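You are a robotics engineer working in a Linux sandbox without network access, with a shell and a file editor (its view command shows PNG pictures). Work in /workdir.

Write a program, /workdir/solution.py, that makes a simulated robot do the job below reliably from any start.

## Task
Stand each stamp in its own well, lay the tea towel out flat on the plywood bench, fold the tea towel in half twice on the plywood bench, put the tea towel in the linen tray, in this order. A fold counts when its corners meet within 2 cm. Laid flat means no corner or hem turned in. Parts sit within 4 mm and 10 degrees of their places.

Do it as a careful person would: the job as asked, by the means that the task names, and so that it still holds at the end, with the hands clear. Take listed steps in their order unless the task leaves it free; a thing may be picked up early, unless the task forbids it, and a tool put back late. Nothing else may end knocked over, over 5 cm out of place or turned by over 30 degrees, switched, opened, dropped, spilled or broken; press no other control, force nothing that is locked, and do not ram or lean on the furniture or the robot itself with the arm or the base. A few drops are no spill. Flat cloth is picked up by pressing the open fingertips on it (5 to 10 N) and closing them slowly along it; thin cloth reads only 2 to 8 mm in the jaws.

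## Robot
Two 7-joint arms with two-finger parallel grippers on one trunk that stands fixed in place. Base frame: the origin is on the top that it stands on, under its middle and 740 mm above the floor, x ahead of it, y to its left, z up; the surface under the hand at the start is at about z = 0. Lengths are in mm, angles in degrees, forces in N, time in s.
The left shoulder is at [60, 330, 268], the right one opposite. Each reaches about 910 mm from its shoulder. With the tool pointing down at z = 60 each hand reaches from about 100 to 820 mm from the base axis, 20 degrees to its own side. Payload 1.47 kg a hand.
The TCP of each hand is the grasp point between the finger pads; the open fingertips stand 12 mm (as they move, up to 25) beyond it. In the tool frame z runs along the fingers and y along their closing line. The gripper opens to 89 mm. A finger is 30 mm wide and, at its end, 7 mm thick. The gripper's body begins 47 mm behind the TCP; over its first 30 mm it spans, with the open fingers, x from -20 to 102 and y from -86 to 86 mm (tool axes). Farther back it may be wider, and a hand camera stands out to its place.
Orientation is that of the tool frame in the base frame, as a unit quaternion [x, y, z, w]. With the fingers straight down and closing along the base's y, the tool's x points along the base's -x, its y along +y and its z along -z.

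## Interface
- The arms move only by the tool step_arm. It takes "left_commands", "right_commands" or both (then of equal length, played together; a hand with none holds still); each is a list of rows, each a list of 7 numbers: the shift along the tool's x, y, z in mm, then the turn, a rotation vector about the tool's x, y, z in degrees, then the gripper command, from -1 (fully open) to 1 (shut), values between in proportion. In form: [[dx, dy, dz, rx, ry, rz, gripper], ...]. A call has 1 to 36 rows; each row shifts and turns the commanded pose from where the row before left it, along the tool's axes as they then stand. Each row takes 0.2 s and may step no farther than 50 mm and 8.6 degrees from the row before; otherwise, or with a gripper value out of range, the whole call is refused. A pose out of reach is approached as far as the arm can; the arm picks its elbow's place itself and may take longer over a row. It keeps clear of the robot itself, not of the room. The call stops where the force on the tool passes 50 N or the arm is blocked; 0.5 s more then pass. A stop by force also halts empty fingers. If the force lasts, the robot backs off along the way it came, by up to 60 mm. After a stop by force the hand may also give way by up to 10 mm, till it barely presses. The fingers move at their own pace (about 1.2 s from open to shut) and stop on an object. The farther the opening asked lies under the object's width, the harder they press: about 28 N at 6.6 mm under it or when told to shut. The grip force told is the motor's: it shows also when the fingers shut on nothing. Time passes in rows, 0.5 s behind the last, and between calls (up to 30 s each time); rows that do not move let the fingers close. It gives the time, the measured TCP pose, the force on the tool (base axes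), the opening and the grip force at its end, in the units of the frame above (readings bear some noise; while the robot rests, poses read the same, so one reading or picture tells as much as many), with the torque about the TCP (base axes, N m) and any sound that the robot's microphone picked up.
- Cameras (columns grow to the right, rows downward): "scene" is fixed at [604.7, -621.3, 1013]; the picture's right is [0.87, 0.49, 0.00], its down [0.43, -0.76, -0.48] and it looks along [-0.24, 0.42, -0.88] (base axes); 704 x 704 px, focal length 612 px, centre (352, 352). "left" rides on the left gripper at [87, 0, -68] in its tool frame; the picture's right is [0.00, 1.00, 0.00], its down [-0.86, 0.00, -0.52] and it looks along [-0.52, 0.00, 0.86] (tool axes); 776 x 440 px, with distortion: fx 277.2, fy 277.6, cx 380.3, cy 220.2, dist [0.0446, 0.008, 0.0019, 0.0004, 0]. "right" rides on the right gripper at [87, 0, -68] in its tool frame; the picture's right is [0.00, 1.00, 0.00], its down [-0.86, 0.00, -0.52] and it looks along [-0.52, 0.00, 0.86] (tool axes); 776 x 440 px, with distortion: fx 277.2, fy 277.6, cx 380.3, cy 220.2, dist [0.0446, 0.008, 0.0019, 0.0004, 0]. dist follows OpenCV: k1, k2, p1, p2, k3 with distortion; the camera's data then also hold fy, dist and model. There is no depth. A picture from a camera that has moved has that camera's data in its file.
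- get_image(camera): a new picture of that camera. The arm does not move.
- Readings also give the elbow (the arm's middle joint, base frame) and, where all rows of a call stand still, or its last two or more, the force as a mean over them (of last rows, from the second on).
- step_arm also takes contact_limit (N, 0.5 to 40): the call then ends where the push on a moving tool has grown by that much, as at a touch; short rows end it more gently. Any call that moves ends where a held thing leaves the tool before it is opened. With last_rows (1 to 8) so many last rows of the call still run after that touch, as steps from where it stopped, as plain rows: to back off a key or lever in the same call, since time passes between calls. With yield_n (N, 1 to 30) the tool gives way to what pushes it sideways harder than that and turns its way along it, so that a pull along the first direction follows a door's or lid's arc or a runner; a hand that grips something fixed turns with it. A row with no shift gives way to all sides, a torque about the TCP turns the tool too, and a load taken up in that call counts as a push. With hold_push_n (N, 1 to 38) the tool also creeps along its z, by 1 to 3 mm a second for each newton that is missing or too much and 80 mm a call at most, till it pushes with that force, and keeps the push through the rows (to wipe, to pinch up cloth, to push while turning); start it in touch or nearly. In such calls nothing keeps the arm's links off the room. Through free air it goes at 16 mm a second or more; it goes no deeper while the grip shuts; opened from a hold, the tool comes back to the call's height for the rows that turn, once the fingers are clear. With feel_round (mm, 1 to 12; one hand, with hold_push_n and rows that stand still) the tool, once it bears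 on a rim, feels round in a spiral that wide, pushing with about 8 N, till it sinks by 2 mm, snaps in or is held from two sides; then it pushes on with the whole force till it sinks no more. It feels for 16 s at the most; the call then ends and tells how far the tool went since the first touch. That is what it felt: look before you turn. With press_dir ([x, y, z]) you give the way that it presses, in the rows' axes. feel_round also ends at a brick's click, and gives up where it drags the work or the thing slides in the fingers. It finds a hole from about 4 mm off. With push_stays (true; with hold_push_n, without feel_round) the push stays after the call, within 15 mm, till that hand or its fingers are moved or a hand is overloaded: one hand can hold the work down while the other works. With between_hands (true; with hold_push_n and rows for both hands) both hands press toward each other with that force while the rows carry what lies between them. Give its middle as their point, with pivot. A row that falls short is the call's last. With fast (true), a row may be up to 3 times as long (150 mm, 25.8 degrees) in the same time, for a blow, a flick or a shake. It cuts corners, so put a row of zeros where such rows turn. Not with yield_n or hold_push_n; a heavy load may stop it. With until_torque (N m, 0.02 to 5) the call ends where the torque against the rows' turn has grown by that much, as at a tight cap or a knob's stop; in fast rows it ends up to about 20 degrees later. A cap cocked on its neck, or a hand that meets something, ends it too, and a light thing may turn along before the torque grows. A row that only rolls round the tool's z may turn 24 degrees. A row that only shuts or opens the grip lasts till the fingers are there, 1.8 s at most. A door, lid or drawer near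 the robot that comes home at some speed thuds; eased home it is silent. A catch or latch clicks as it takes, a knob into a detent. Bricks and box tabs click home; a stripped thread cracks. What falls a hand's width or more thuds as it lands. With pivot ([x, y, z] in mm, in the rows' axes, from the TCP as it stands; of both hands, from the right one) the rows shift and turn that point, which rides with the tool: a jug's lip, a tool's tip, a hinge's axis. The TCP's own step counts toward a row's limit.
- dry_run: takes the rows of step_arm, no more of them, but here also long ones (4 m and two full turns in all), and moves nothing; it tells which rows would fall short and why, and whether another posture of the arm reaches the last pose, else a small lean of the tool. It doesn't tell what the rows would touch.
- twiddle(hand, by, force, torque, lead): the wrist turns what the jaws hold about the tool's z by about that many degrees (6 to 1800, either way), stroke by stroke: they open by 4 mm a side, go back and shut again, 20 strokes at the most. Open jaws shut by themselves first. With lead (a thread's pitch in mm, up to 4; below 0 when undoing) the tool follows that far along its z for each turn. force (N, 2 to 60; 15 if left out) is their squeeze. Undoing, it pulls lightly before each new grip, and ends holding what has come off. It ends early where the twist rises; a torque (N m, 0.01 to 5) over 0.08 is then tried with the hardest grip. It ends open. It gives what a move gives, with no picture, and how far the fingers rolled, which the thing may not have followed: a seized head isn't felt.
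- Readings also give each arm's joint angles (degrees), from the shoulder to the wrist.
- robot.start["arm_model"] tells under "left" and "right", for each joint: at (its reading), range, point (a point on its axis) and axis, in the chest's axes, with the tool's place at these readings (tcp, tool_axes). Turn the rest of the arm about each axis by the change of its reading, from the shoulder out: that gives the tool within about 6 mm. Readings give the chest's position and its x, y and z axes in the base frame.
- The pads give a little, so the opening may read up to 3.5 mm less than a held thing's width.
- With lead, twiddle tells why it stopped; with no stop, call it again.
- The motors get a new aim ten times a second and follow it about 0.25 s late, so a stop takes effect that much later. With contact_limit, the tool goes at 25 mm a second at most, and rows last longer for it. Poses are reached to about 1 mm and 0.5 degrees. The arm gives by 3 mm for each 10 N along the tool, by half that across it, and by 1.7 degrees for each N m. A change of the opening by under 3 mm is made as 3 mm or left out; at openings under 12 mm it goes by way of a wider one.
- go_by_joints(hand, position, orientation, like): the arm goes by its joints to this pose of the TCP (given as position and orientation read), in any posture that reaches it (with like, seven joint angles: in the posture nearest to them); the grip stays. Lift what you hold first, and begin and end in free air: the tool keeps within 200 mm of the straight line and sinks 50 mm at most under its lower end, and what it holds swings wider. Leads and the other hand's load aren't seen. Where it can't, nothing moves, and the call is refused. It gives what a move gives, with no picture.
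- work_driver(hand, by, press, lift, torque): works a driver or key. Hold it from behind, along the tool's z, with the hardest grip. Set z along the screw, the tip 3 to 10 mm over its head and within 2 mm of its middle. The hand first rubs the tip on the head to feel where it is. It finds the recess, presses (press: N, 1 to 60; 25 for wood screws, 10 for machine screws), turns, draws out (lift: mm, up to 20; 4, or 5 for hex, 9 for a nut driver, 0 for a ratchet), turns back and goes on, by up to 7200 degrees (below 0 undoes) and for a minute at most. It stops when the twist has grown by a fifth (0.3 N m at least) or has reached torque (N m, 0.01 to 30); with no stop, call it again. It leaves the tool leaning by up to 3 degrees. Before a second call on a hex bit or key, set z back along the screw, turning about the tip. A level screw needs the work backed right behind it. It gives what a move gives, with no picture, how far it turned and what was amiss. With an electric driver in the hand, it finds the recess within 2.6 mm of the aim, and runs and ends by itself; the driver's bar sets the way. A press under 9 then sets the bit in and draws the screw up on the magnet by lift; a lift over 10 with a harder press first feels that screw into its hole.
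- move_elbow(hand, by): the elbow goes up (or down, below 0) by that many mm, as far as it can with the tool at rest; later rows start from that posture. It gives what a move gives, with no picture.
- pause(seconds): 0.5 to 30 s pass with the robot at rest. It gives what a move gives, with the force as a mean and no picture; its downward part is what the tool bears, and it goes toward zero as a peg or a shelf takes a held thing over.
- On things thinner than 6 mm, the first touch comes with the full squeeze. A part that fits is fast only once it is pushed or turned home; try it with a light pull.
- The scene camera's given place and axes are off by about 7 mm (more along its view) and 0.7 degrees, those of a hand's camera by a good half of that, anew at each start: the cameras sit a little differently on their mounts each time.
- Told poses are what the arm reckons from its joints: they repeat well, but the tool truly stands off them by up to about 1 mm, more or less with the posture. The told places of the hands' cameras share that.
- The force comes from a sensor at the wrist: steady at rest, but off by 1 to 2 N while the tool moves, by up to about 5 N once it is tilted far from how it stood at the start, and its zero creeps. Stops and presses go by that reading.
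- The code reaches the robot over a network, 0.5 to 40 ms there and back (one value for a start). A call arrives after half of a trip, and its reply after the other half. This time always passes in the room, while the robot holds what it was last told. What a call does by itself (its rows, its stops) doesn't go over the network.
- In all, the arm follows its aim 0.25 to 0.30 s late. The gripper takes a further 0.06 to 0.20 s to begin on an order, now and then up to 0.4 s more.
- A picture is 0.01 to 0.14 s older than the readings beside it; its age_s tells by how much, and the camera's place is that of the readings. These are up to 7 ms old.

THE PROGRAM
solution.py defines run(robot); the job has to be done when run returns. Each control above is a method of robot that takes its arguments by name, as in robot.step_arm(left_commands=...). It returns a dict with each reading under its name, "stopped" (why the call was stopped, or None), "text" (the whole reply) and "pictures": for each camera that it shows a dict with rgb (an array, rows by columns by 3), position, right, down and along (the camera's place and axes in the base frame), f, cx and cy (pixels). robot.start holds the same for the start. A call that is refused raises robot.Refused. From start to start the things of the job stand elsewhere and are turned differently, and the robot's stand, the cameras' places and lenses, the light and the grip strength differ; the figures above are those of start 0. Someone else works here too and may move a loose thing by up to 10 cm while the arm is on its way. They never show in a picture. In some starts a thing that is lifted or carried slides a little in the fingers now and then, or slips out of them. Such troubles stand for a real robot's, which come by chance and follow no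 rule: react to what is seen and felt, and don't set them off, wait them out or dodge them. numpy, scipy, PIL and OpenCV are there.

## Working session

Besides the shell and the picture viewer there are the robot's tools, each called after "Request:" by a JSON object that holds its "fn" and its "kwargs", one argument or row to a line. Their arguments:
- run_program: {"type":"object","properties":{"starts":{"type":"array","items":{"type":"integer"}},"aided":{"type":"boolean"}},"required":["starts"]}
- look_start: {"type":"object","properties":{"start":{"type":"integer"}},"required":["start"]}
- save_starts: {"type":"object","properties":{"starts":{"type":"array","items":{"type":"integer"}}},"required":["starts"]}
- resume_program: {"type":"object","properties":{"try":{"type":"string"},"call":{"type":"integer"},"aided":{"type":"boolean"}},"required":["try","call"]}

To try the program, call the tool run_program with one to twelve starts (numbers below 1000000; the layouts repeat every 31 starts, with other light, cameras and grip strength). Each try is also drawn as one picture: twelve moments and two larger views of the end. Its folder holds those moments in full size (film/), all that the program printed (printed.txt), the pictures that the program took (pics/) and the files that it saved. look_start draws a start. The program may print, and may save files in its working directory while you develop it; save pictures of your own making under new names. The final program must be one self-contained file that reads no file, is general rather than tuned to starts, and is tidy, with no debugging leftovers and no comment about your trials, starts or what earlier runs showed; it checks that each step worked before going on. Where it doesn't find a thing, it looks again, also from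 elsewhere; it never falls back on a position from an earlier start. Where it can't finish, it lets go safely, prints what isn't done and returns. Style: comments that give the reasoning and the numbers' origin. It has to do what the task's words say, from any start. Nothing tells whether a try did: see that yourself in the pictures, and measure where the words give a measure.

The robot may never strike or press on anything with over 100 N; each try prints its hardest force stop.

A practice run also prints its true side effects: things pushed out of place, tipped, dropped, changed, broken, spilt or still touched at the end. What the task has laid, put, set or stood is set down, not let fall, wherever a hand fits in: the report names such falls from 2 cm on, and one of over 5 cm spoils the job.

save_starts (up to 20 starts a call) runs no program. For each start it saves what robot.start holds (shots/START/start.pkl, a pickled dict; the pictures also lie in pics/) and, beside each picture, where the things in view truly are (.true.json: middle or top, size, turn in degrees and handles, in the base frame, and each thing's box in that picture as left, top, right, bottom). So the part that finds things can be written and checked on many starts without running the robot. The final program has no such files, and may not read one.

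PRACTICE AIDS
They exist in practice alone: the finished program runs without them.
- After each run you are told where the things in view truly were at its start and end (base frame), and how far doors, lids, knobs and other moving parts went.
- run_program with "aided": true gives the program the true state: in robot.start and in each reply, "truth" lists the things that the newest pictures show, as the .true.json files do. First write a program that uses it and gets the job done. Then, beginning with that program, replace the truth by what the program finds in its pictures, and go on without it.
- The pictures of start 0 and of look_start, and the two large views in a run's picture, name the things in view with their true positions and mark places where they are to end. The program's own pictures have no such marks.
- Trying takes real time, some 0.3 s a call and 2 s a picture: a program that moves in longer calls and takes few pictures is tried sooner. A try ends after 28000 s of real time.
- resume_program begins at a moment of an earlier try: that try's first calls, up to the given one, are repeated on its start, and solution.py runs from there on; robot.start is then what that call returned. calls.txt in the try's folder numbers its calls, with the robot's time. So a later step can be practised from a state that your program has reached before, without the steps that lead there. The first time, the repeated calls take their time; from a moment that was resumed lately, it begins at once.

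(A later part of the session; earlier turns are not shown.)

```bash
cd /workdir; for s in 115 88; do echo "== $s"; grep -n -i -B12 -A6 "fell short" runs/041_start$s/notes.txt | cut -c1-260 | head -60; done
```

```text
== 115
182-  TRUTH apex (0.55, 215.0, [[417, -181, 215], [629, -176, 1], [628, 133, 1], [416, 117, 215]])
183-EXP apex 10 [[-24,169],[-26,-142]] true [[0,-1],[2,0]]
184-     t 295.0 #134 l[528.9, 139.5, 120.0, -266.7, 52.0, 2.6] w1.9 F[0.1, -4.3, -0.1] E[201, 365, 528] r[527.8, -168.4, 120.3, -93.2, 52.0, -2.6] w1.6 F[-0.1, 4.7, 0.5] E[196, -366, 529] 
185-EXP hold [1.9, 1.6]
186-     pic 23 left
187-  TRUTH check (0.53, 118.0, [[528, -160, 118], [618, -175, 1], [640, 132, 1], [528, 136, 117]])
188-   over [-35,2] 5
189-EXP lay [0,6] better [-2,6] 295.0
190-     elbow left 34 [201.0, 365.9, 528.0] [201.0, 365.9, 528.0] [-0.6 -0.3 -0.2  0.4 -0.   0.3  0. ] 296.1
191-     t 302.0 #137 l[623.0, 141.0, 40.4, -179.9, 0.1, 43.8] w1.9 F[1.4, -2.0, 3.7] E[287, 343, 461] r[617.1, -167.8, 32.4, -179.8, 0.1, -45.0] w1.6 F[0.1, 2.5, 0.9] E[287, -349, 460] 
192-     short time: 302.0 left_position: [623.0, 141.0, 40.4] left_orientation: [0.928, 0.001, 0.001, 0.373] left_force: [1.4, -2.0, 3.7] left_torque: [0.26, 0.04, -0.07] left_gripper_width: 1.9 left_gripper_force:
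193-     t 303.0 #138 l[613.0, 135.3, 24.3, -180.3, -0.0, 45.9] w1.9 F[0.3, -0.4, 0.2] E[290, 347, 453] r[616.5, -168.3, 32.2, -180.3, 0.1, -44.9] w1.6 F[-0.2, 0.3, 0.5] E[286, -350, 461] 
194:TROUBLE 0 the left arm fell short 303.0
195-     pic 24 scene
196-  TRUTH trouble (0.52, 27.0, [[618, -163, 27], [618, -175, 1], [644, 133, 1], [612, 133, 21]])
197-     t 304.6 #140 l[613.2, 134.9, 24.8, -180.2, -0.0, 46.0] w40.8 F[0.8, -1.1, 3.1] E[290, 347, 454] r[616.6, -168.3, 32.4, -180.3, 0.1, -44.9] w39.7 F[0.3, 1.0, 3.0] E[284, -349, 461] 
198-     t 307.0 #141 l[613.4, 166.7, 125.2, -180.1, -0.1, 46.0] w40.0 F[0.2, -0.1, -0.3] E[246, 353, 498] r[616.5, -199.3, 133.6, -180.3, 0.1, -44.9] w39.7 F[-0.2, 0.4, 0.4] E[241, -354, 503] 
199-     elbow left 18 [246.0, 353.0, 498.8] [246.0, 353.0, 498.8] [ 0.3  0.3 -0.5  0.2 -0.1  0.1  0. ] 307.9
200-     t 312.3 #143 l[400.1, 219.9, 299.8, -240.0, 0.0, 0.0] w88.8 F[0.5, -0.2, -0.3] E[-6, 349, 558] r[380.2, -429.7, 380.5, -200.0, -0.1, 0.1] w88.8 F[0.0, 0.4, 0.4] E[-28, -345, 552] 
== 88
178-     pic 22 left
179-  TRUTH apex (0.55, 215.0, [[368, -201, 215], [579, -193, 1], [579, 114, 1], [368, 100, 214]])
180-EXP apex 10 [[-23,165],[-26,-142]] true [[-3,-1],[1,-1]]
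181-     t 291.6 #133 l[482.5, 122.0, 120.0, -266.8, 52.0, 2.6] w2.0 F[-0.5, -5.4, 0.7] E[169, 330, 545] r[479.2, -185.1, 119.8, -93.3, 51.9, -2.6] w2.0 F[0.5, 5.8, 0.2] E[162, -345, 547] 
182-EXP hold [2.0, 2.0]
183-     pic 23 left
184-  TRUTH check (0.53, 117.0, [[478, -182, 117], [569, -193, 1], [589, 113, 1], [482, 117, 116]])
185-   over [-36,0] 5
186-EXP lay [0,6] better [-1,6] 291.6
187-     t 297.7 #135 l[582.1, 122.9, 49.6, -180.1, 1.3, 44.0] w2.0 F[6.2, -0.6, 25.0] E[259, 314, 488] r[567.8, -182.9, 32.8, -179.9, 0.0, -45.0] w2.0 F[0.8, 6.1, 0.8] E[261, -340, 487] 
188-     short time: 297.7 left_position: [582.1, 122.9, 49.6] left_orientation: [0.927, -0.005, 0.01, 0.375] left_force: [6.2, -0.6, 25.0] left_torque: [0.52, 0.36, -0.32] left_gripper_width: 2.0 left_gripper_force
189-     t 298.7 #136 l[583.0, 124.8, 47.7, -179.9, 0.8, 44.2] w1.7 F[14.4, 5.1, 46.0] E[260, 316, 487] r[568.3, -182.9, 32.9, -179.8, 0.2, -45.2] w2.0 F[0.8, 8.0, 0.9] E[261, -340, 487] 
190:TROUBLE 0 the left arm fell short 298.7
191-     pic 24 scene
192-  TRUTH trouble (0.5, 44.0, [[567, -181, 31], [569, -193, 1], [598, 114, 1], [582, 121, 44]])
193-     t 301.8 #138 l[582.6, 124.2, 47.2, -180.0, 0.8, 44.3] w39.9 F[0.0, -0.1, 0.2] E[262, 315, 486] r[568.3, -182.1, 33.1, -179.8, 0.2, -45.2] w39.9 F[0.9, 1.0, 2.7] E[261, -340, 487] 
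194-     t 304.1 #139 l[564.4, 151.0, 116.9, -179.6, -1.1, 45.7] w39.9 F[0.2, -0.2, 0.0] E[216, 328, 521] r[569.4, -218.5, 133.0, -180.3, -0.1, -44.7] w39.9 F[0.5, 0.3, 0.4] E[208, -346, 525] 
195-     short time: 304.1 left_position: [564.4, 151.0, 116.9] left_orientation: [0.921, 0.007, -0.007, 0.388] left_force: [0.2, -0.2, 0.0] left_torque: [-0.01, 0.07, -0.06] left_gripper_width: 39.9 left_gripper_fo
196-     t 305.5 #140 l[582.1, 154.8, 148.5, -180.0, 0.8, 44.2] w39.9 F[-0.1, -0.5, 0.0] E[210, 327, 525] r[568.4, -213.3, 134.1, -179.7, 0.2, -45.2] w39.9 F[0.3, 0.1, 0.4] E[208, -346, 525] 
```

```bash
cd /workdir; cat src/80_job.py; cat src/90_main.py
```

```text
# ---------------------------------------------------------------- spreading and folding the towel

BOARD_ROOM, TRAY_ROOM = 195.0, 205.0  # what the turning towel and the leaning hands need beside the lane's middle
LEANING_REACH = 845.0                 # from the shoulder to the fingertips of a hand that leans in by 40 degrees
NEAREST_CROSSING = 222.0              # the least x of the left fingertips in front of the right shoulder
# How far corners stick out to be taken, by layers. Past 30 mm the lower of several curls down, out of the jaws' way.
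OVERHANG = {1: 30.0, 2: 23.0, 4: 28.0}
BITE = {1: 20.0, 2: 23.0, 4: 28.0}    # how far the fingers reach in from the side; layers may differ by 10 mm
TWIST = 1.13                          # cloth twists round the fingertips, so they turn that much more than it is to
PATIENCE = 540.0                      # seconds for spreading, twice what a crumpled towel takes
SQUARE = 6.0                          # the slant, in mm over the towel's length, that a fold takes up unnoticed
# The hands' way down in a fold: how far short of the lying corners, then height, lean and roll. They roll
# with the cloth. In the first fold that ends lying; in the second the wrists end their travel with it upright.
FOLD_WAYS = {1: [(226, 204, 55, 80), (159, 165, 55, 80), (99, 105, 52, 88)],
             2: [(165, 145, 58, 112), (102, 110, 55, 113), (52, 60, 48, 108), (28, 32, 45, 104)]}
# The way up in the second fold, by the distance back from the edge. Rolled jaws twist the corners, and the cloth
# buckles under the hem. The jaws roll ahead of the cloth, so that it buckles backward and the hem leans onward.
WAY_UP = [(-24, 14, 55, 12), (-18, 42, 60, 62), (-2, 78, 64, 104), (30, 115, 62, 120)]
# How far to the left of the lying corners the hands lay each fold. The second fold's inner layer gains 13 mm on
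# the outer one; laid 6 mm aside, the first fold leaves it that much shorter, and all four corners end together.
ASIDE = {1: 6.0, 2: 1.0}
LAST_OF_FOLD = [(54, 60, 45, 35), (18, 24, 45, 8), (10, 15, 45, 0)]  # the lifted hem springs on by 10 mm as it lies down


class Undone(Trouble):
    """The towel doesn't lie folded as it should, and has to be spread anew."""


class Hopeless(Trouble):
    """All that could be tried has been tried."""


def first_shift(view, guess, lying, held, onward, shift):
    """A better shift of the hands, onward and to the left, for the first fold as it is seen half-way down."""
    shapes = whole_shapes(view, 2)
    fit = Fit(guess, lying[1][lying[1][:, 0] < -2.5 * PITCH], shapes)  # the lying part may have swung round
    over = overshoot(held, fit.points(lying[0]) if fit.count > 2 else guess.point(lying[0]), shapes)
    if over is None:
        return shift
    say("   over", I(over @ onward), fit.count)  #DBG
    # The loop still holds 19 mm. What slant the cloth has left makes one side longer; that the hands can't mend.
    return shift - [0.8 * np.clip(over.mean(0) @ onward + 19, -15, 15), 0]


def second_shift(view, corners, held, axes, slid, shift):
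    """The same for the second fold, with the hands down. Only the left corners are real ones, so they decide.
    The lying part swings round when the hands pull to one side; a little of that is taken back."""
    over = overshoot(held, corners, whole_shapes(view, 6))
    say("   over", over is not None and I(over @ axes.T), "slid %.1f" % slid)  #DBG
    miss = 0.0 if over is None else over[0] @ axes[0] - slid / 2 + 4
    return np.array([shift[0] - 0.8 * np.clip(miss, -15, 15), np.clip(shift[1] - slid / 3, ASIDE[2] - 1, ASIDE[2] + 3)])


class TowelJob:
    """Both hands spread the towel, fold it twice and lay it in the tray. Each step takes the end that faces
    the bench's front edge, in a lane between the stamp board and the tray."""

    def __init__(self, cloth, boxes):
        self.arms, self.cloth, self.boxes = cloth.arms, cloth, boxes
        corners = np.vstack([middle + turned(rectangle(*size), yaw) for middle, yaw, size in boxes])
        self.board_side, self.board_end = corners[:, 1].min(), corners[:, 0].max()
        self.tray, self.tray_shift, self.front, self.lane = None, np.zeros(2), None, -50.0
        self.pattern, self.tugs, self.squared, self.missed_layer = None, 0, False, False
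        self.last_try = self.arms.now["time"] + PATIENCE

    def at(self, back, span):
        """Two places astride the lane, that far back from the front edge."""
        return pair_at([(self.front or self.board_end) - back, self.lane], 90, span)

    # ---- looking

    def look_down(self, hand, point, yaw, height=480.0):
        """A picture from above a point; at 480 mm it takes in the whole towel."""
        self.cloth.park([one for one in SIDE if one != hand or self.arms.tip(hand)[2] < 250 or self.arms.wound(hand)])
        aim = pose([0, 0, height - 90], yaw, WIDE, 16)
        aim[:2] = point - 20 * heading(yaw) - (tool_axes(aim) @ CAMERA)[:2]
        self.arms.go({hand: [aim]})
        return self.arms.look(hand)

    def look(self, ahead=390.0, layers=1):
        """The towel, sought in the lane and then to either side of it."""
        seen, y = None, self.lane
        for step in (-150, 300, -150, 0):
            view = self.look_down(LEFT, np.array([ahead, np.clip(y, -230, 130)]), -270, 480 if layers == 1 else 430)
            tw("S" if layers == 1 else "F%d" % (layers // 2), mount=self.arms.mount[LEFT], top=0)  #DBG
            try:
                seen = Sighting(view, self.boxes, layers)
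            except Trouble:
                y += step
                continue
            self.front = self.front or seen.front_edge(self.board_end + 10)
            if seen.trace(self.front, self.boxes + [self.tray]).whole or abs(seen.box[0][1] - y) < 15:
                break
            y = seen.box[0][1]
        if seen is None:
            raise Undone("the tea towel wasn't found")
        return seen

    # ---- the tray

    def find_tray(self):
        place = np.array([400.0, -400.0]) if self.tray is None else self.tray[0]
        for shift in ([0, 0], [0, -120], [60, 100]):
            box, score = spot_tray(self.look_down(RIGHT, place + shift, -90), place + shift, 160)
            t = TRUTH.get("linen tray"); note("EXP tray", box[:2], round(score, 2), t and box[0] - (t.get("top") or t["centre"])[:2]); remember(tag="tray")  #DBG
            if score > 0.55:
                self.tray = box
                return
        raise Trouble("the linen tray wasn't found")

    def shift_tray(self, by):
        """Take the tray by its right wall, and slide it by that much."""
        middle, yaw, size = self.tray
        wall = middle + turned([0, 3 - size[1] / 2], yaw)
        hold = nearest(yaw, easy_yaw(RIGHT, wall), 180)
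        grip, end = (tip_pose(RIGHT, at_height(place, TRAY_FLOOR + 7), hold, 32, level=True) for place in (wall, wall + by))
        self.cloth.hover({RIGHT: grip})
        if self.arms.move({RIGHT: [grip]}, 5.0, contact_limit=4):
            raise Trouble("the fingers missed the tray's wall")
        self.arms.grip({RIGHT: 0.0})
        note("EXP wall", self.arms.width(RIGHT), by)  #DBG
        if self.arms.width(RIGHT) > 1:
            start = self.arms.tip(RIGHT)[:2]
            self.arms.move({RIGHT: [changed(end, opening=0.0)]}, 5.0, contact_limit=12)
            self.tray_shift += self.arms.tip(RIGHT)[:2] - start
        self.arms.grip({RIGHT: 32.0})
        self.arms.move({RIGHT: [changed(self.arms.pose(RIGHT), up=32)]}, 10.0)
        self.find_tray()

    def clear_lane(self):
        """Choose the lane. Where it is too narrow, the tray stands aside till it is needed."""
        self.find_tray()
        for _ in range(3):
            middle, yaw, size = self.tray
            least = (middle + turned(rectangle(*size), yaw))[:, 1].max() + TRAY_ROOM
            self.lane = min(max(least, -50), self.board_side - BOARD_ROOM)
            if least < self.lane + 8:
                return
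            self.shift_tray([0, self.lane - least - 3])
        raise Trouble("there is no room to spread the tea towel")

    def place_tray(self, shift, slack):
        """Bring the tray to that far from its own place."""
        for _ in range(3):
            if np.linalg.norm(shift - self.tray_shift) > slack:
                self.shift_tray(shift - self.tray_shift)

    # ---- taking an end

    def take_end(self, seen, corners, layers):
        """Slide an end out over the front edge, and take it by its corners. Returns the motion of the towel."""
        width, outward = np.linalg.norm(corners[0] - corners[1]), turned(unit(corners[0] - corners[1]), -90)
        motion = sheet_through(corners, self.at(-OVERHANG[layers] - 6 * self.missed_layer, width), 1)
        if layers == 1:  # a single layer can only be pulled, by both corners
            points = dict(zip(SIDE, pair_at(corners.mean(0) - 50 * outward, bearing(outward) + 90, width - 90)))
            turn, yaw, opening = motion.yaw, -180 - motion.yaw, 50.0
        else:
            points = {RIGHT: corners.mean(0) - 0.33 * seen.box[2][0] * outward}
            turn, yaw, opening = TWIST * motion.yaw, -90 - motion.yaw, 80.0
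        middle = np.mean(list(points.values()), 0)
        marks = seen.shapes[(seen.shapes[:, 3] > 0.6) & ((corners[0] - seen.shapes[:, :2]) @ outward < 310)]
        self.cloth.slide(points, yaw, opening, layers, [[*motion.point(middle) - middle, turn, 0]], marks)
        self.cloth.reach_out(motion.point(corners))
        marks = marks[motion.point(marks[:, :2])[:, 0] < self.front - 20]
        fit = Fit(motion, marks, whole_shapes(self.arms.look(LEFT), layers))
        tw("out", mount=self.arms.mount[LEFT], marks=marks, motion=(motion.middle, motion.yaw))  #DBG
        if fit.count < 3:
            raise Trouble("the tea towel didn't slide to the edge")
        ends = fit.points(corners)
        note("EXP out", fit.count, len(marks), I(ends - motion.point(corners)), "true", I(near_true(self, ends) - ends))  #DBG
        if np.abs(ends - motion.point(corners))[:, 0].max() > (12 if layers == 1 else 7):
            raise Trouble("the tea towel didn't slide to the edge")
        self.cloth.take_corners(self.front, ends[:, 1], BITE[layers])
        return fit.sheet

    def hang(self):
        """Lift the held hem till the towel hangs free in front of the bench. Returns the stations that draw it
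        back on over the edge, which strips out a lower hem that would curl under, and the hands' span."""
        span, top = self.cloth.span() - 4, TOWEL[0] + 6
        self.cloth.carry([(self.cloth.tips(), 20, 55)] + [(self.at(back, span), z * top, *rest) for back, z, *rest in (
            (0, 0.2, 55, 40, -5), (30, 0.5, 60, 80, -10), (20, 0.77, 60, 80, -20), (0, 1, 60, 80, -30),
            (-28, 1, 60, 80, -35))], 30.0)
        snap(self.arms, "hang", "scene"); c = own4(); d = lambda i, j: np.linalg.norm(c[i] - c[j]); say("EXP hang slant %.1f" % ((d(0, 2) - d(1, 3)) * 0.87))  #DBG
        return [(self.at(back, span), z * top, *rest) for back, z, *rest in (
            (-28, 1, 60, 80, -35), (-28, 0.8, 60, 80, -30), (70, 0.72, 60, 80, -10), (180, 0.574, 55, 80, 5))], span

    # ---- spreading

    def turn_by_corners(self):
        """Lay the towel on its other face. It is let go on the slope, still taut, so the hem falls outward."""
        stations, span = self.hang()
        back = min(372, self.front - 185)
        self.cloth.carry(stations + [(self.at(back - 100, span), 165, 50, 100, 22), (self.at(back, span), 80, 48, 130, 32)], 20.0)
        snap(self.arms, "low", "scene")  #DBG
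        self.arms.step({hand: [changed(self.arms.pose(hand), opening=30)] * 4 for hand in SIDE})
        self.cloth.by_corners = False
        self.arms.go({hand: [changed(self.arms.pose(hand), back=45), changed(self.arms.pose(hand), back=45, up=70) + [25, 0, 0, 0, 0, 0, 0],
                             changed(corner_pose(hand, place, 200, 30, 40), opening=50)]
                      for hand, place in zip(SIDE, self.at(200, span + 60))}, 20.0)

    def turn_by_ridges(self, length, inward):
        """Lift two ridges till `length` mm of towel hang free, and draw it back on over the front edge.
        A hand that holds it further inward stays lower, and then further ahead, so that it comes to lie square."""
        tips, bar, span = self.cloth.tips(), self.cloth.bar, self.cloth.span()
        start, turn, top = tips.mean(0), nearest(90 - bar, 0), length + 10
        way, lower = self.at(40, 0)[0] - start, (tips - start) @ inward
        self.cloth.lead([(pair_at(start + way * gone, bar + turn * turning, span), z - lower * gone) for gone, turning, z in (
            (0, 0, 40), (0.1, 0.3, top * 0.35), (0.3, 0.65, top * 0.7), (0.6, 0.9, top * 0.92), (1, 1, top))], 30.0)
        self.cloth.lead([(self.at(40, 268), top - lower)], 5.0, contact_limit=3)  # draws out the pleats between the hands
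        span, end = self.cloth.span() - 6, min(length + 22, self.front - 170)
        self.cloth.lead([(self.at(back, span) + np.outer(lower, [lying, 0]), z - lower * (1 - lying)) for back, z, lying in (
            (-30, top, 0), (-30, top - 5, 0), (-30, top - 75, 0), (80, top - 130, 0.3), (end - 130, 70, 0.7),
            (end - 40, 16, 1), (end, 6, 1))])
        self.cloth.drop_ridges()

    def open_column(self, seen):
        """Two places to pinch, at the ends of a column near a short hem that lies open to view, and the length
        and direction of the towel beyond them; or None. The second column is the better one: it leaves cloth on
        both sides of the fingers."""
        shown, options = seen.shares.reshape(7, 5) > 0.5, []
        for column, beside in ((0, 1), (6, 5), (1, 2), (5, 4)):
            ends, nexts = (seen.places[[5 * one, 5 * one + 4]] for one in (column, beside))
            if (shown[[column, beside]][:, [0, 4]].all() and np.linalg.norm(ends[0] - ends[1]) > 175
                    and ends[:, 1].max() < self.board_side - 15 and ends[:, 0].max() < self.front - 20):
                score = shown[[column, beside]].sum() + ends[:, 0].mean() / 100 + 4 * (column in (1, 5))
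                options.append((score, ends, nexts, abs(SPOTS[5 * column, 0])))
        if not options:
            return None
        _, ends, nexts, from_middle = max(options, key=lambda option: option[0])
        along, inward = unit(ends[0] - ends[1]), square_to(ends[0] - ends[1], (nexts - ends).sum(0))
        # What is missing of the margin is tucked under, less 17 mm for the bend. If that part ended on the
        # ridge's crest, its corner would be creased for good; so it has to end in the flank, or well beyond.
        tucked = TOWEL[0] / 2 - from_middle - 17 - 2 * np.array([seen.reach(end, -inward) for end in ends])
        shifts = np.where(tucked < 13, np.maximum(tucked + 26, 8), np.clip(tucked - 40, 0, 8))
        c = own4()[:, :2]; say("EXP tucked", I(tucked), I(shifts), "true", I([(c[np.linalg.norm(c - e - 30 * inward, axis=1).argmin()] - e) @ inward for e in ends]))  #DBG
< truncated lines 238-295 >
...   # The wrists give by 7 mm. Part of the rest only makes wrinkles, which come out again.
            self.cloth.slide(points, None, 20.0, 1, [[0, 0, 0, 9 + 0.8 * min(slant, 28)]], seen.shapes, 7)
            seen = self.look()
            far, near = self.pattern.measure(seen)
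        self.squared = True
        return seen, far

    def spread(self):
        """Work on the towel till it lies flat. Returns the sighting that shows it so, and its far and near corners."""
        self.clear_lane()
        limit = FLAT - 6  # a corner that only begins to curl gets another turn or two
        for _ in range(16):
            seen, late = self.look(), self.arms.now["time"] > self.last_try
            fit = search(PRINT, seen.shapes)
            t = TRUTH.get("tea towel"); say("flat?", round(seen.flatness(), 1), fit and fit.count, seen.overhangs, t and t["lies_open"], I(arcs(self)[:, 0]), self.arms.now["time"])  #DBG
            if seen.overhangs and fit and fit.count > 14 and self.draw_back(seen, fit):
                continue
            column = max((0, 6), key=lambda c: np.mean([*seen.places[seen.known & (abs(CELLS[:, 0] - c) < 2), 0], 0]))
            far = seen.hem(column)
            open_end = far is not None and np.subtract(*far)[1] > 200 and np.linalg.norm(np.subtract(*far)) > TOWEL[1] - 25
            if open_end and seen.flatness() <= (FLAT if late else limit):
                order(self, far, seen.hem(6 - column))  #DBG
                return seen, far, seen.hem(6 - column)
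            if late:
                break
            if open_end:
                limit = min(limit + 3 * (seen.flatness() <= FLAT), FLAT)
                self.take_end(seen, far, 1)
                self.turn_by_corners()
            elif column_ends := self.open_column(seen):
                self.cloth.take_ridges(*share_out(column_ends[0], self.at(380, 0)[0]))
                self.turn_by_ridges(*column_ends[1:])
            elif self.tugs < 10:
                self.tug(seen)
            else:
                break
        raise Hopeless("the tea towel couldn't be laid flat")

    # ---- folding

    def form_fold(self, layers, guess, lying, held):
        """Bring the held end down over the lying one: ahead in the first fold, back in the second. Each end is
        given as its two corners and the marks next to it; `guess` is about where the lying one is.
        Returns the places for the hands over the lying corners, and the direction they came in.

        The hands come down a roof's slope, so that the part in the air hangs straight and pulls at nothing.
        Where the corners land is settled early, when the fold forms; the hands can change little at the end.
        So the print is checked on the way down, and if the fold isn't right, they go up and form it anew."""
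        span, shift = self.cloth.span(), np.array([0, ASIDE[layers]])
        for again in range(5)[::-1]:
            above = self.arms.look(LEFT)
            fit = Fit(guess, lying[1], whole_shapes(above, layers))
            tw("apex", mount=self.arms.mount[LEFT])  #DBG
            if fit.count < 3:
                raise Undone("the tea towel shifted while it was folded")
            guess, corners = fit.sheet, fit.points(lying[0])
            across = unit(corners[0] - corners[1])
            axes = np.array([turned(across, -90 if layers == 1 else 90), across])
            ends = pair_at(corners.mean(0) + shift @ axes, bearing(across), span)
            say("EXP apex", fit.count, I(corners - [self.front, self.lane]), "true", I(near_true(self, corners, 1) - corners) if layers == 1 else I(own4()[own4()[:, 2] < 40, :2] - corners[0]))  #DBG
            way = [(ends - short * axes[0], *rest) for short, *rest in FOLD_WAYS[layers]]
            self.cloth.carry(way, 14.0)
            view = self.arms.look(LEFT)
            tw("check", mount=self.arms.mount[LEFT], lying=lying, held=held, corners=corners, axes=axes)  #DBG
            if layers == 1:
                slid, better = 0.0, first_shift(view, guess, lying, held, axes[0], shift)
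            else:
                slid = np.clip(hem_slide([above, view], corners, axes[0]), -15, 15)
                better = second_shift(view, corners, held, axes, slid, shift)
            better = np.clip(better, -26, 26)
            say("EXP lay", I(shift), "better", I(better), self.arms.now["time"])  #DBG
            if np.abs(better - shift).max() < 2.9 or not again:
                return ends - shift[0] * axes[0], axes[0]
            self.cloth.carry(way[::-1], 14.0)
            shift = better

    def fold_once(self):
        """The towel is hung up by its far hem and drawn back on till half of it lies; then that hem goes ahead."""
        seen, far, near = self.spread()
        pattern = self.pattern = Pattern(seen, far, near)
        self.take_end(*self.square_up(seen, far, near), 1)
        stations, span = self.hang()
        turn = (self.at(340, span), 170, 50, 80, 25)
        self.cloth.carry(stations + [turn], 20.0)
        self.cloth.carry([turn, (self.at(275, span), 196, 55, 80, 8), (self.at(236, span), *FOLD_WAYS[1][0][1:])], 15.0)
        ends, onward = self.form_fold(1, sheet_through(pattern.near, self.at(20, span), -1),
                                      (pattern.near, pattern.part((-3, -2), (-2, 2))), (pattern.far, pattern.part((1, 1), (-2, 2))))
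        self.cloth.carry([(self.cloth.tips(), *FOLD_WAYS[1][-1][1:])]
                         + [(ends - short * onward, *rest) for short, *rest in LAST_OF_FOLD], 12.0)
        snap(self.arms, "laid", "scene"); note("EXP laid", gaps())  #DBG
        self.cloth.drop_corners(22)
        snap(self.arms, "folded", "scene"); report(self, "F1", onward, turned(onward, 90))  #DBG

    def upper_marks(self, layers):
        """The marks that lie on top after one fold, or after two."""
        return self.pattern.part((1, 3), (-2, 2)) if layers == 2 else self.pattern.part((-3, -1), (-2, -1))

    def set_square(self, layers):
        """Turn the folded towel, clear of the front edge, till the end to be taken faces that edge.
        Returns a sighting of it there, and the fit of its upper layer."""
        middle, yaw, back = (TOWEL * [0.25, 0], 90, 205) if layers == 2 else (TOWEL / -4, 180, 150)
        place, marks = self.at(back, 0)[0], self.upper_marks(layers)
        for _ in range(4):
            seen = self.look(place[0], layers)
            fit = search(marks, seen.shapes, (1,))
            if fit is None or fit.count < 0.6 * len(marks):
                # Folded once, it can be spread anew; folded twice, tugs would only drag it into the things round it.
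                raise (Undone if layers == 2 else Trouble)("the tea towel doesn't lie folded")
            point, turn = fit.sheet.point(middle), nearest(yaw - fit.sheet.yaw, 0)
            if abs(turn) < 15 and not seen.overhangs and np.abs(point - place).max() < 30:
                return seen, fit
            # The two fingertips stand along the longer side, or the cloth wrinkles round them.
            self.cloth.slide({RIGHT: point}, nearest(-90 - turn, easy_yaw(RIGHT, place) - turn / 2, 180), 80.0, layers,
                             [[*place - point, 0, 0]] + [[0, 0, TWIST * turn / 2, 0]] * 2, seen.shapes)
        raise Trouble("the tea towel couldn't be turned")

    def fold_again(self):
        """After a quarter turn the first fold lies to the right, and the far end goes back onto the near one."""
        seen, fit = self.set_square(2)
        pattern = self.pattern
        pattern.measure_fold(seen, fit)
        say("EXP F1seen", I(seen.box[2]), "fold", I(pattern.fold), "true-est", I(pair_error(fit.points([pattern.folded_end(side, 1)[0] for side in (0, 1)]))), I(own4()[X["order"][1]] - own4()[X["order"][0]]), I(own4()[X["order"][2]] - own4()[X["order"][3]]))  #DBG
        motion = self.take_end(seen, fit.points(pattern.folded_end(1, 1)), 2)
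        guess = Sheet(motion.point(fit.sheet.middle), fit.sheet.yaw + motion.yaw, 1)
        tips, span = self.cloth.tips(), self.cloth.span()
        eased = 3  # the twisted corners draw the cloth taut between them
        eased = X.get("eased", 3)  #DBG
        self.cloth.carry([(tips, *WAY_UP[0][1:])] + [(self.at(back, span - eased * ramp(z, 0, 70)), z, *rest) for back, z, *rest in
                                                     WAY_UP[1:] + [(102, *FOLD_WAYS[2][0][1:])]], 15.0)
        _, onward = self.form_fold(2, guess, (pattern.folded_end(0, 1), pattern.part((1, 3), (1, 2))),
                                   (pattern.folded_end(1, -1), pattern.part((-3, -1), (-1, -1))))
        self.cloth.tip_over(onward, *FOLD_WAYS[2][-1][1:])
        snap(self.arms, "folded", "scene"); report(self, "F2", onward, turned(onward, -90))  #DBG

    # ---- into the tray

    def put_in_tray(self):
        """The packet hangs from its open end, so its layers can't slip apart. Its lower end is set
        into the near end of the tray, and the rest is laid along it."""
        seen, fit = self.set_square(4)
        corner = self.pattern.folded_end(1, -1)[0]
        corners = fit.points([corner, corner * [1, 0]])
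        say("EXP F2seen", I(seen.box[2]), gaps(), "true-est", I(own4()[:, :2] - corners[0]), fit.count)  #DBG
        length = TOWEL[0] / 2 - 9
        top, end = length + TRAY_RIM + 18, length - 115
        self.find_tray()
        # The left hand has to reach the tray's far end, and to keep clear of the right arm at its near end.
        near, far = (self.tray[0] - self.tray_shift + turned([ahead, 56], self.tray[1]) for ahead in (-118, end))
        ahead = max(NEAREST_CROSSING - near[0], 0)
        x, y = far + [ahead, 0] - SHOULDER[LEFT]
        self.place_tray([ahead, max(-y - np.sqrt(LEANING_REACH ** 2 - x ** 2), 0)], 8)
        self.take_end(seen, corners, 4)
        # Four layers read 4.4 mm or more, three 3.2. A short layer that was missed would fall open on the way.
        if self.arms.width(LEFT) < 3.8 and not self.missed_layer:
            self.missed_layer = True
            self.cloth.drop_corners(30)
            raise Trouble("a layer of the tea towel isn't in the jaws")
        tips, span = self.cloth.tips(), self.cloth.span() - 6

        def over(ahead, z, lean, roll, tilt=None):
            middle, yaw, _ = self.tray
            if tilt is None:  # room for the elbows; each degree to the right brings the right wrist 5 mm nearer
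                tilt = 25 * ramp(middle[0] + ahead + 5 * min(yaw, 0), 330, 200)
            return pair_at(middle + turned([ahead, 4], yaw), yaw + 90, span), z, lean, roll, tilt, yaw

        above = over(-118, top, 50, 60)
        self.cloth.carry([(tips, 20, 55), (tips - [25, 0], 70, 55, 24), (tips - [85, 0], 150, 55, 48),
                          (tips - [130, 0], top, 55, 60), above], 22.0)
        box, score = spot_tray(self.arms.look(LEFT), self.tray[0], 130)  # it may have been moved meanwhile
        tw("overtray", mount=self.arms.mount[LEFT], tray=self.tray); note("EXP overtray", box[0] - self.tray[0], round(score, 2))  #DBG
        if score > 0.6 and np.linalg.norm(box[0] - self.tray[0]) > 12:
            self.tray = box
            self.cloth.carry([above, over(-118, top, 50, 60)], 15.0)
        stretch = -20 * ramp(np.linalg.norm(over(end, 0, 0, 0)[0][0] - SHOULDER[LEFT]), 740, LEANING_REACH)
        self.cloth.carry([over(-112, length + 12, 50, 60), over(-85, length - 12, 50, 60), over(end - 130, length * 0.66, 50, 60),
                          over(end - 60, 70, 45, 30, stretch * 0.7), over(end - 12, 32, 40, 0, stretch)], 14.0)
        self.cloth.carry([over(end, 15, 40, 0, stretch)], 5.0, contact_limit=4)
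        snap(self.arms, "laid", "scene"); note("EXP laid", gaps())  #DBG
        self.cloth.drop_corners(26)

    def check_tray(self):
        """The packet's print has to lie smooth, and so that the packet is within the tray's walls."""
        view = self.look_down(RIGHT, self.tray[0], -90, 400)
        tw("T", top=0, tray=self.tray); report(self, "T", heading(self.tray[1]), heading(self.tray[1] + 90))  #DBG
        self.tray = spot_tray(view, self.tray[0], 130)[0]
        fit = search(self.upper_marks(4), whole_shapes(view, 4 + TRAY_FLOOR / LAYER), (1,))
        say("EXP in tray", fit and fit.count, fit and box_distance(fit.sheet.point(rectangle(*TOWEL / 2) - TOWEL / 4), self.tray))  #DBG
        if fit is None or box_distance(fit.sheet.point(rectangle(*TOWEL / 2) - TOWEL / 4), self.tray).max() > 0:
            raise Hopeless("the tea towel doesn't lie well in the tray")

    def run(self):
        """Returns what isn't done, or None. The tray goes back to its place either way."""
        steps, done, fault = [self.fold_once, self.fold_again, self.put_in_tray, self.check_tray], 0, None
        for _ in range(7):
            try:
                while done < len(steps):
                    steps[done]()
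                    done += 1
                fault = None
                break
            except Trouble as trouble:
                say("TROUBLE", done, str(trouble)[:120], self.arms.now["time"]); snap(self.arms, "trouble", "scene")  #DBG
                fault = str(trouble)
                done *= not isinstance(trouble, Undone)
                self.cloth.give_up_hold(self.at(290, 0)[0])
                if isinstance(trouble, Hopeless):
                    break
        for _ in range(3):
            try:
                if np.linalg.norm(self.tray_shift) > 25:
                    self.find_tray()
                    self.place_tray([0, 0], 25)
                return fault
            except Trouble:
                self.cloth.give_up_hold(None)
        return fault or "the tray isn't back in its place"


# ---------------------------------------------------------------- the whole job

def run(robot):
    arms, left_over = Arms(robot), []
    X.update(VAR.get(ident(robot), {}))  #DBG
    cloth, stamps = Cloth(arms), StampJob(arms)
    try:
        arms.go({hand: [PARKED[hand]] for hand in PARKED})
        if X.get("nostamps"): stamps.find_holder(); stamps.run = list  #DBG
        left_over += ["the %s stamp isn't in its well" % name for name in stamps.run()]
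        fault = TowelJob(cloth, [stamps.board, stamps.holder.box]).run()
        left_over += [fault] if fault else []
    except Exception as fault:  # whatever it was, the hands must not be left holding anything
        import traceback; say("CRASH", traceback.format_exc())  #DBG
        left_over.append("the job broke off before the tea towel was in the tray (%s)" % fault)
        cloth.give_up_hold(None)
    try:
        cloth.park(SIDE)
    except Trouble as trouble:
        left_over.append("the hands aren't parked (%s)" % trouble)
    print("Not done: " + "; ".join(left_over) if left_over else "Done.")
    note("END", left_over, arms.now["time"])  #DBG
job = run  #DBG
def run(robot):  #DBG
    robot = Spy(robot)  #DBG
    try: return job(robot)  #DBG
    except Until: return say("TIMEOUT")  #DBG
    finally: robot.save()  #DBG
```

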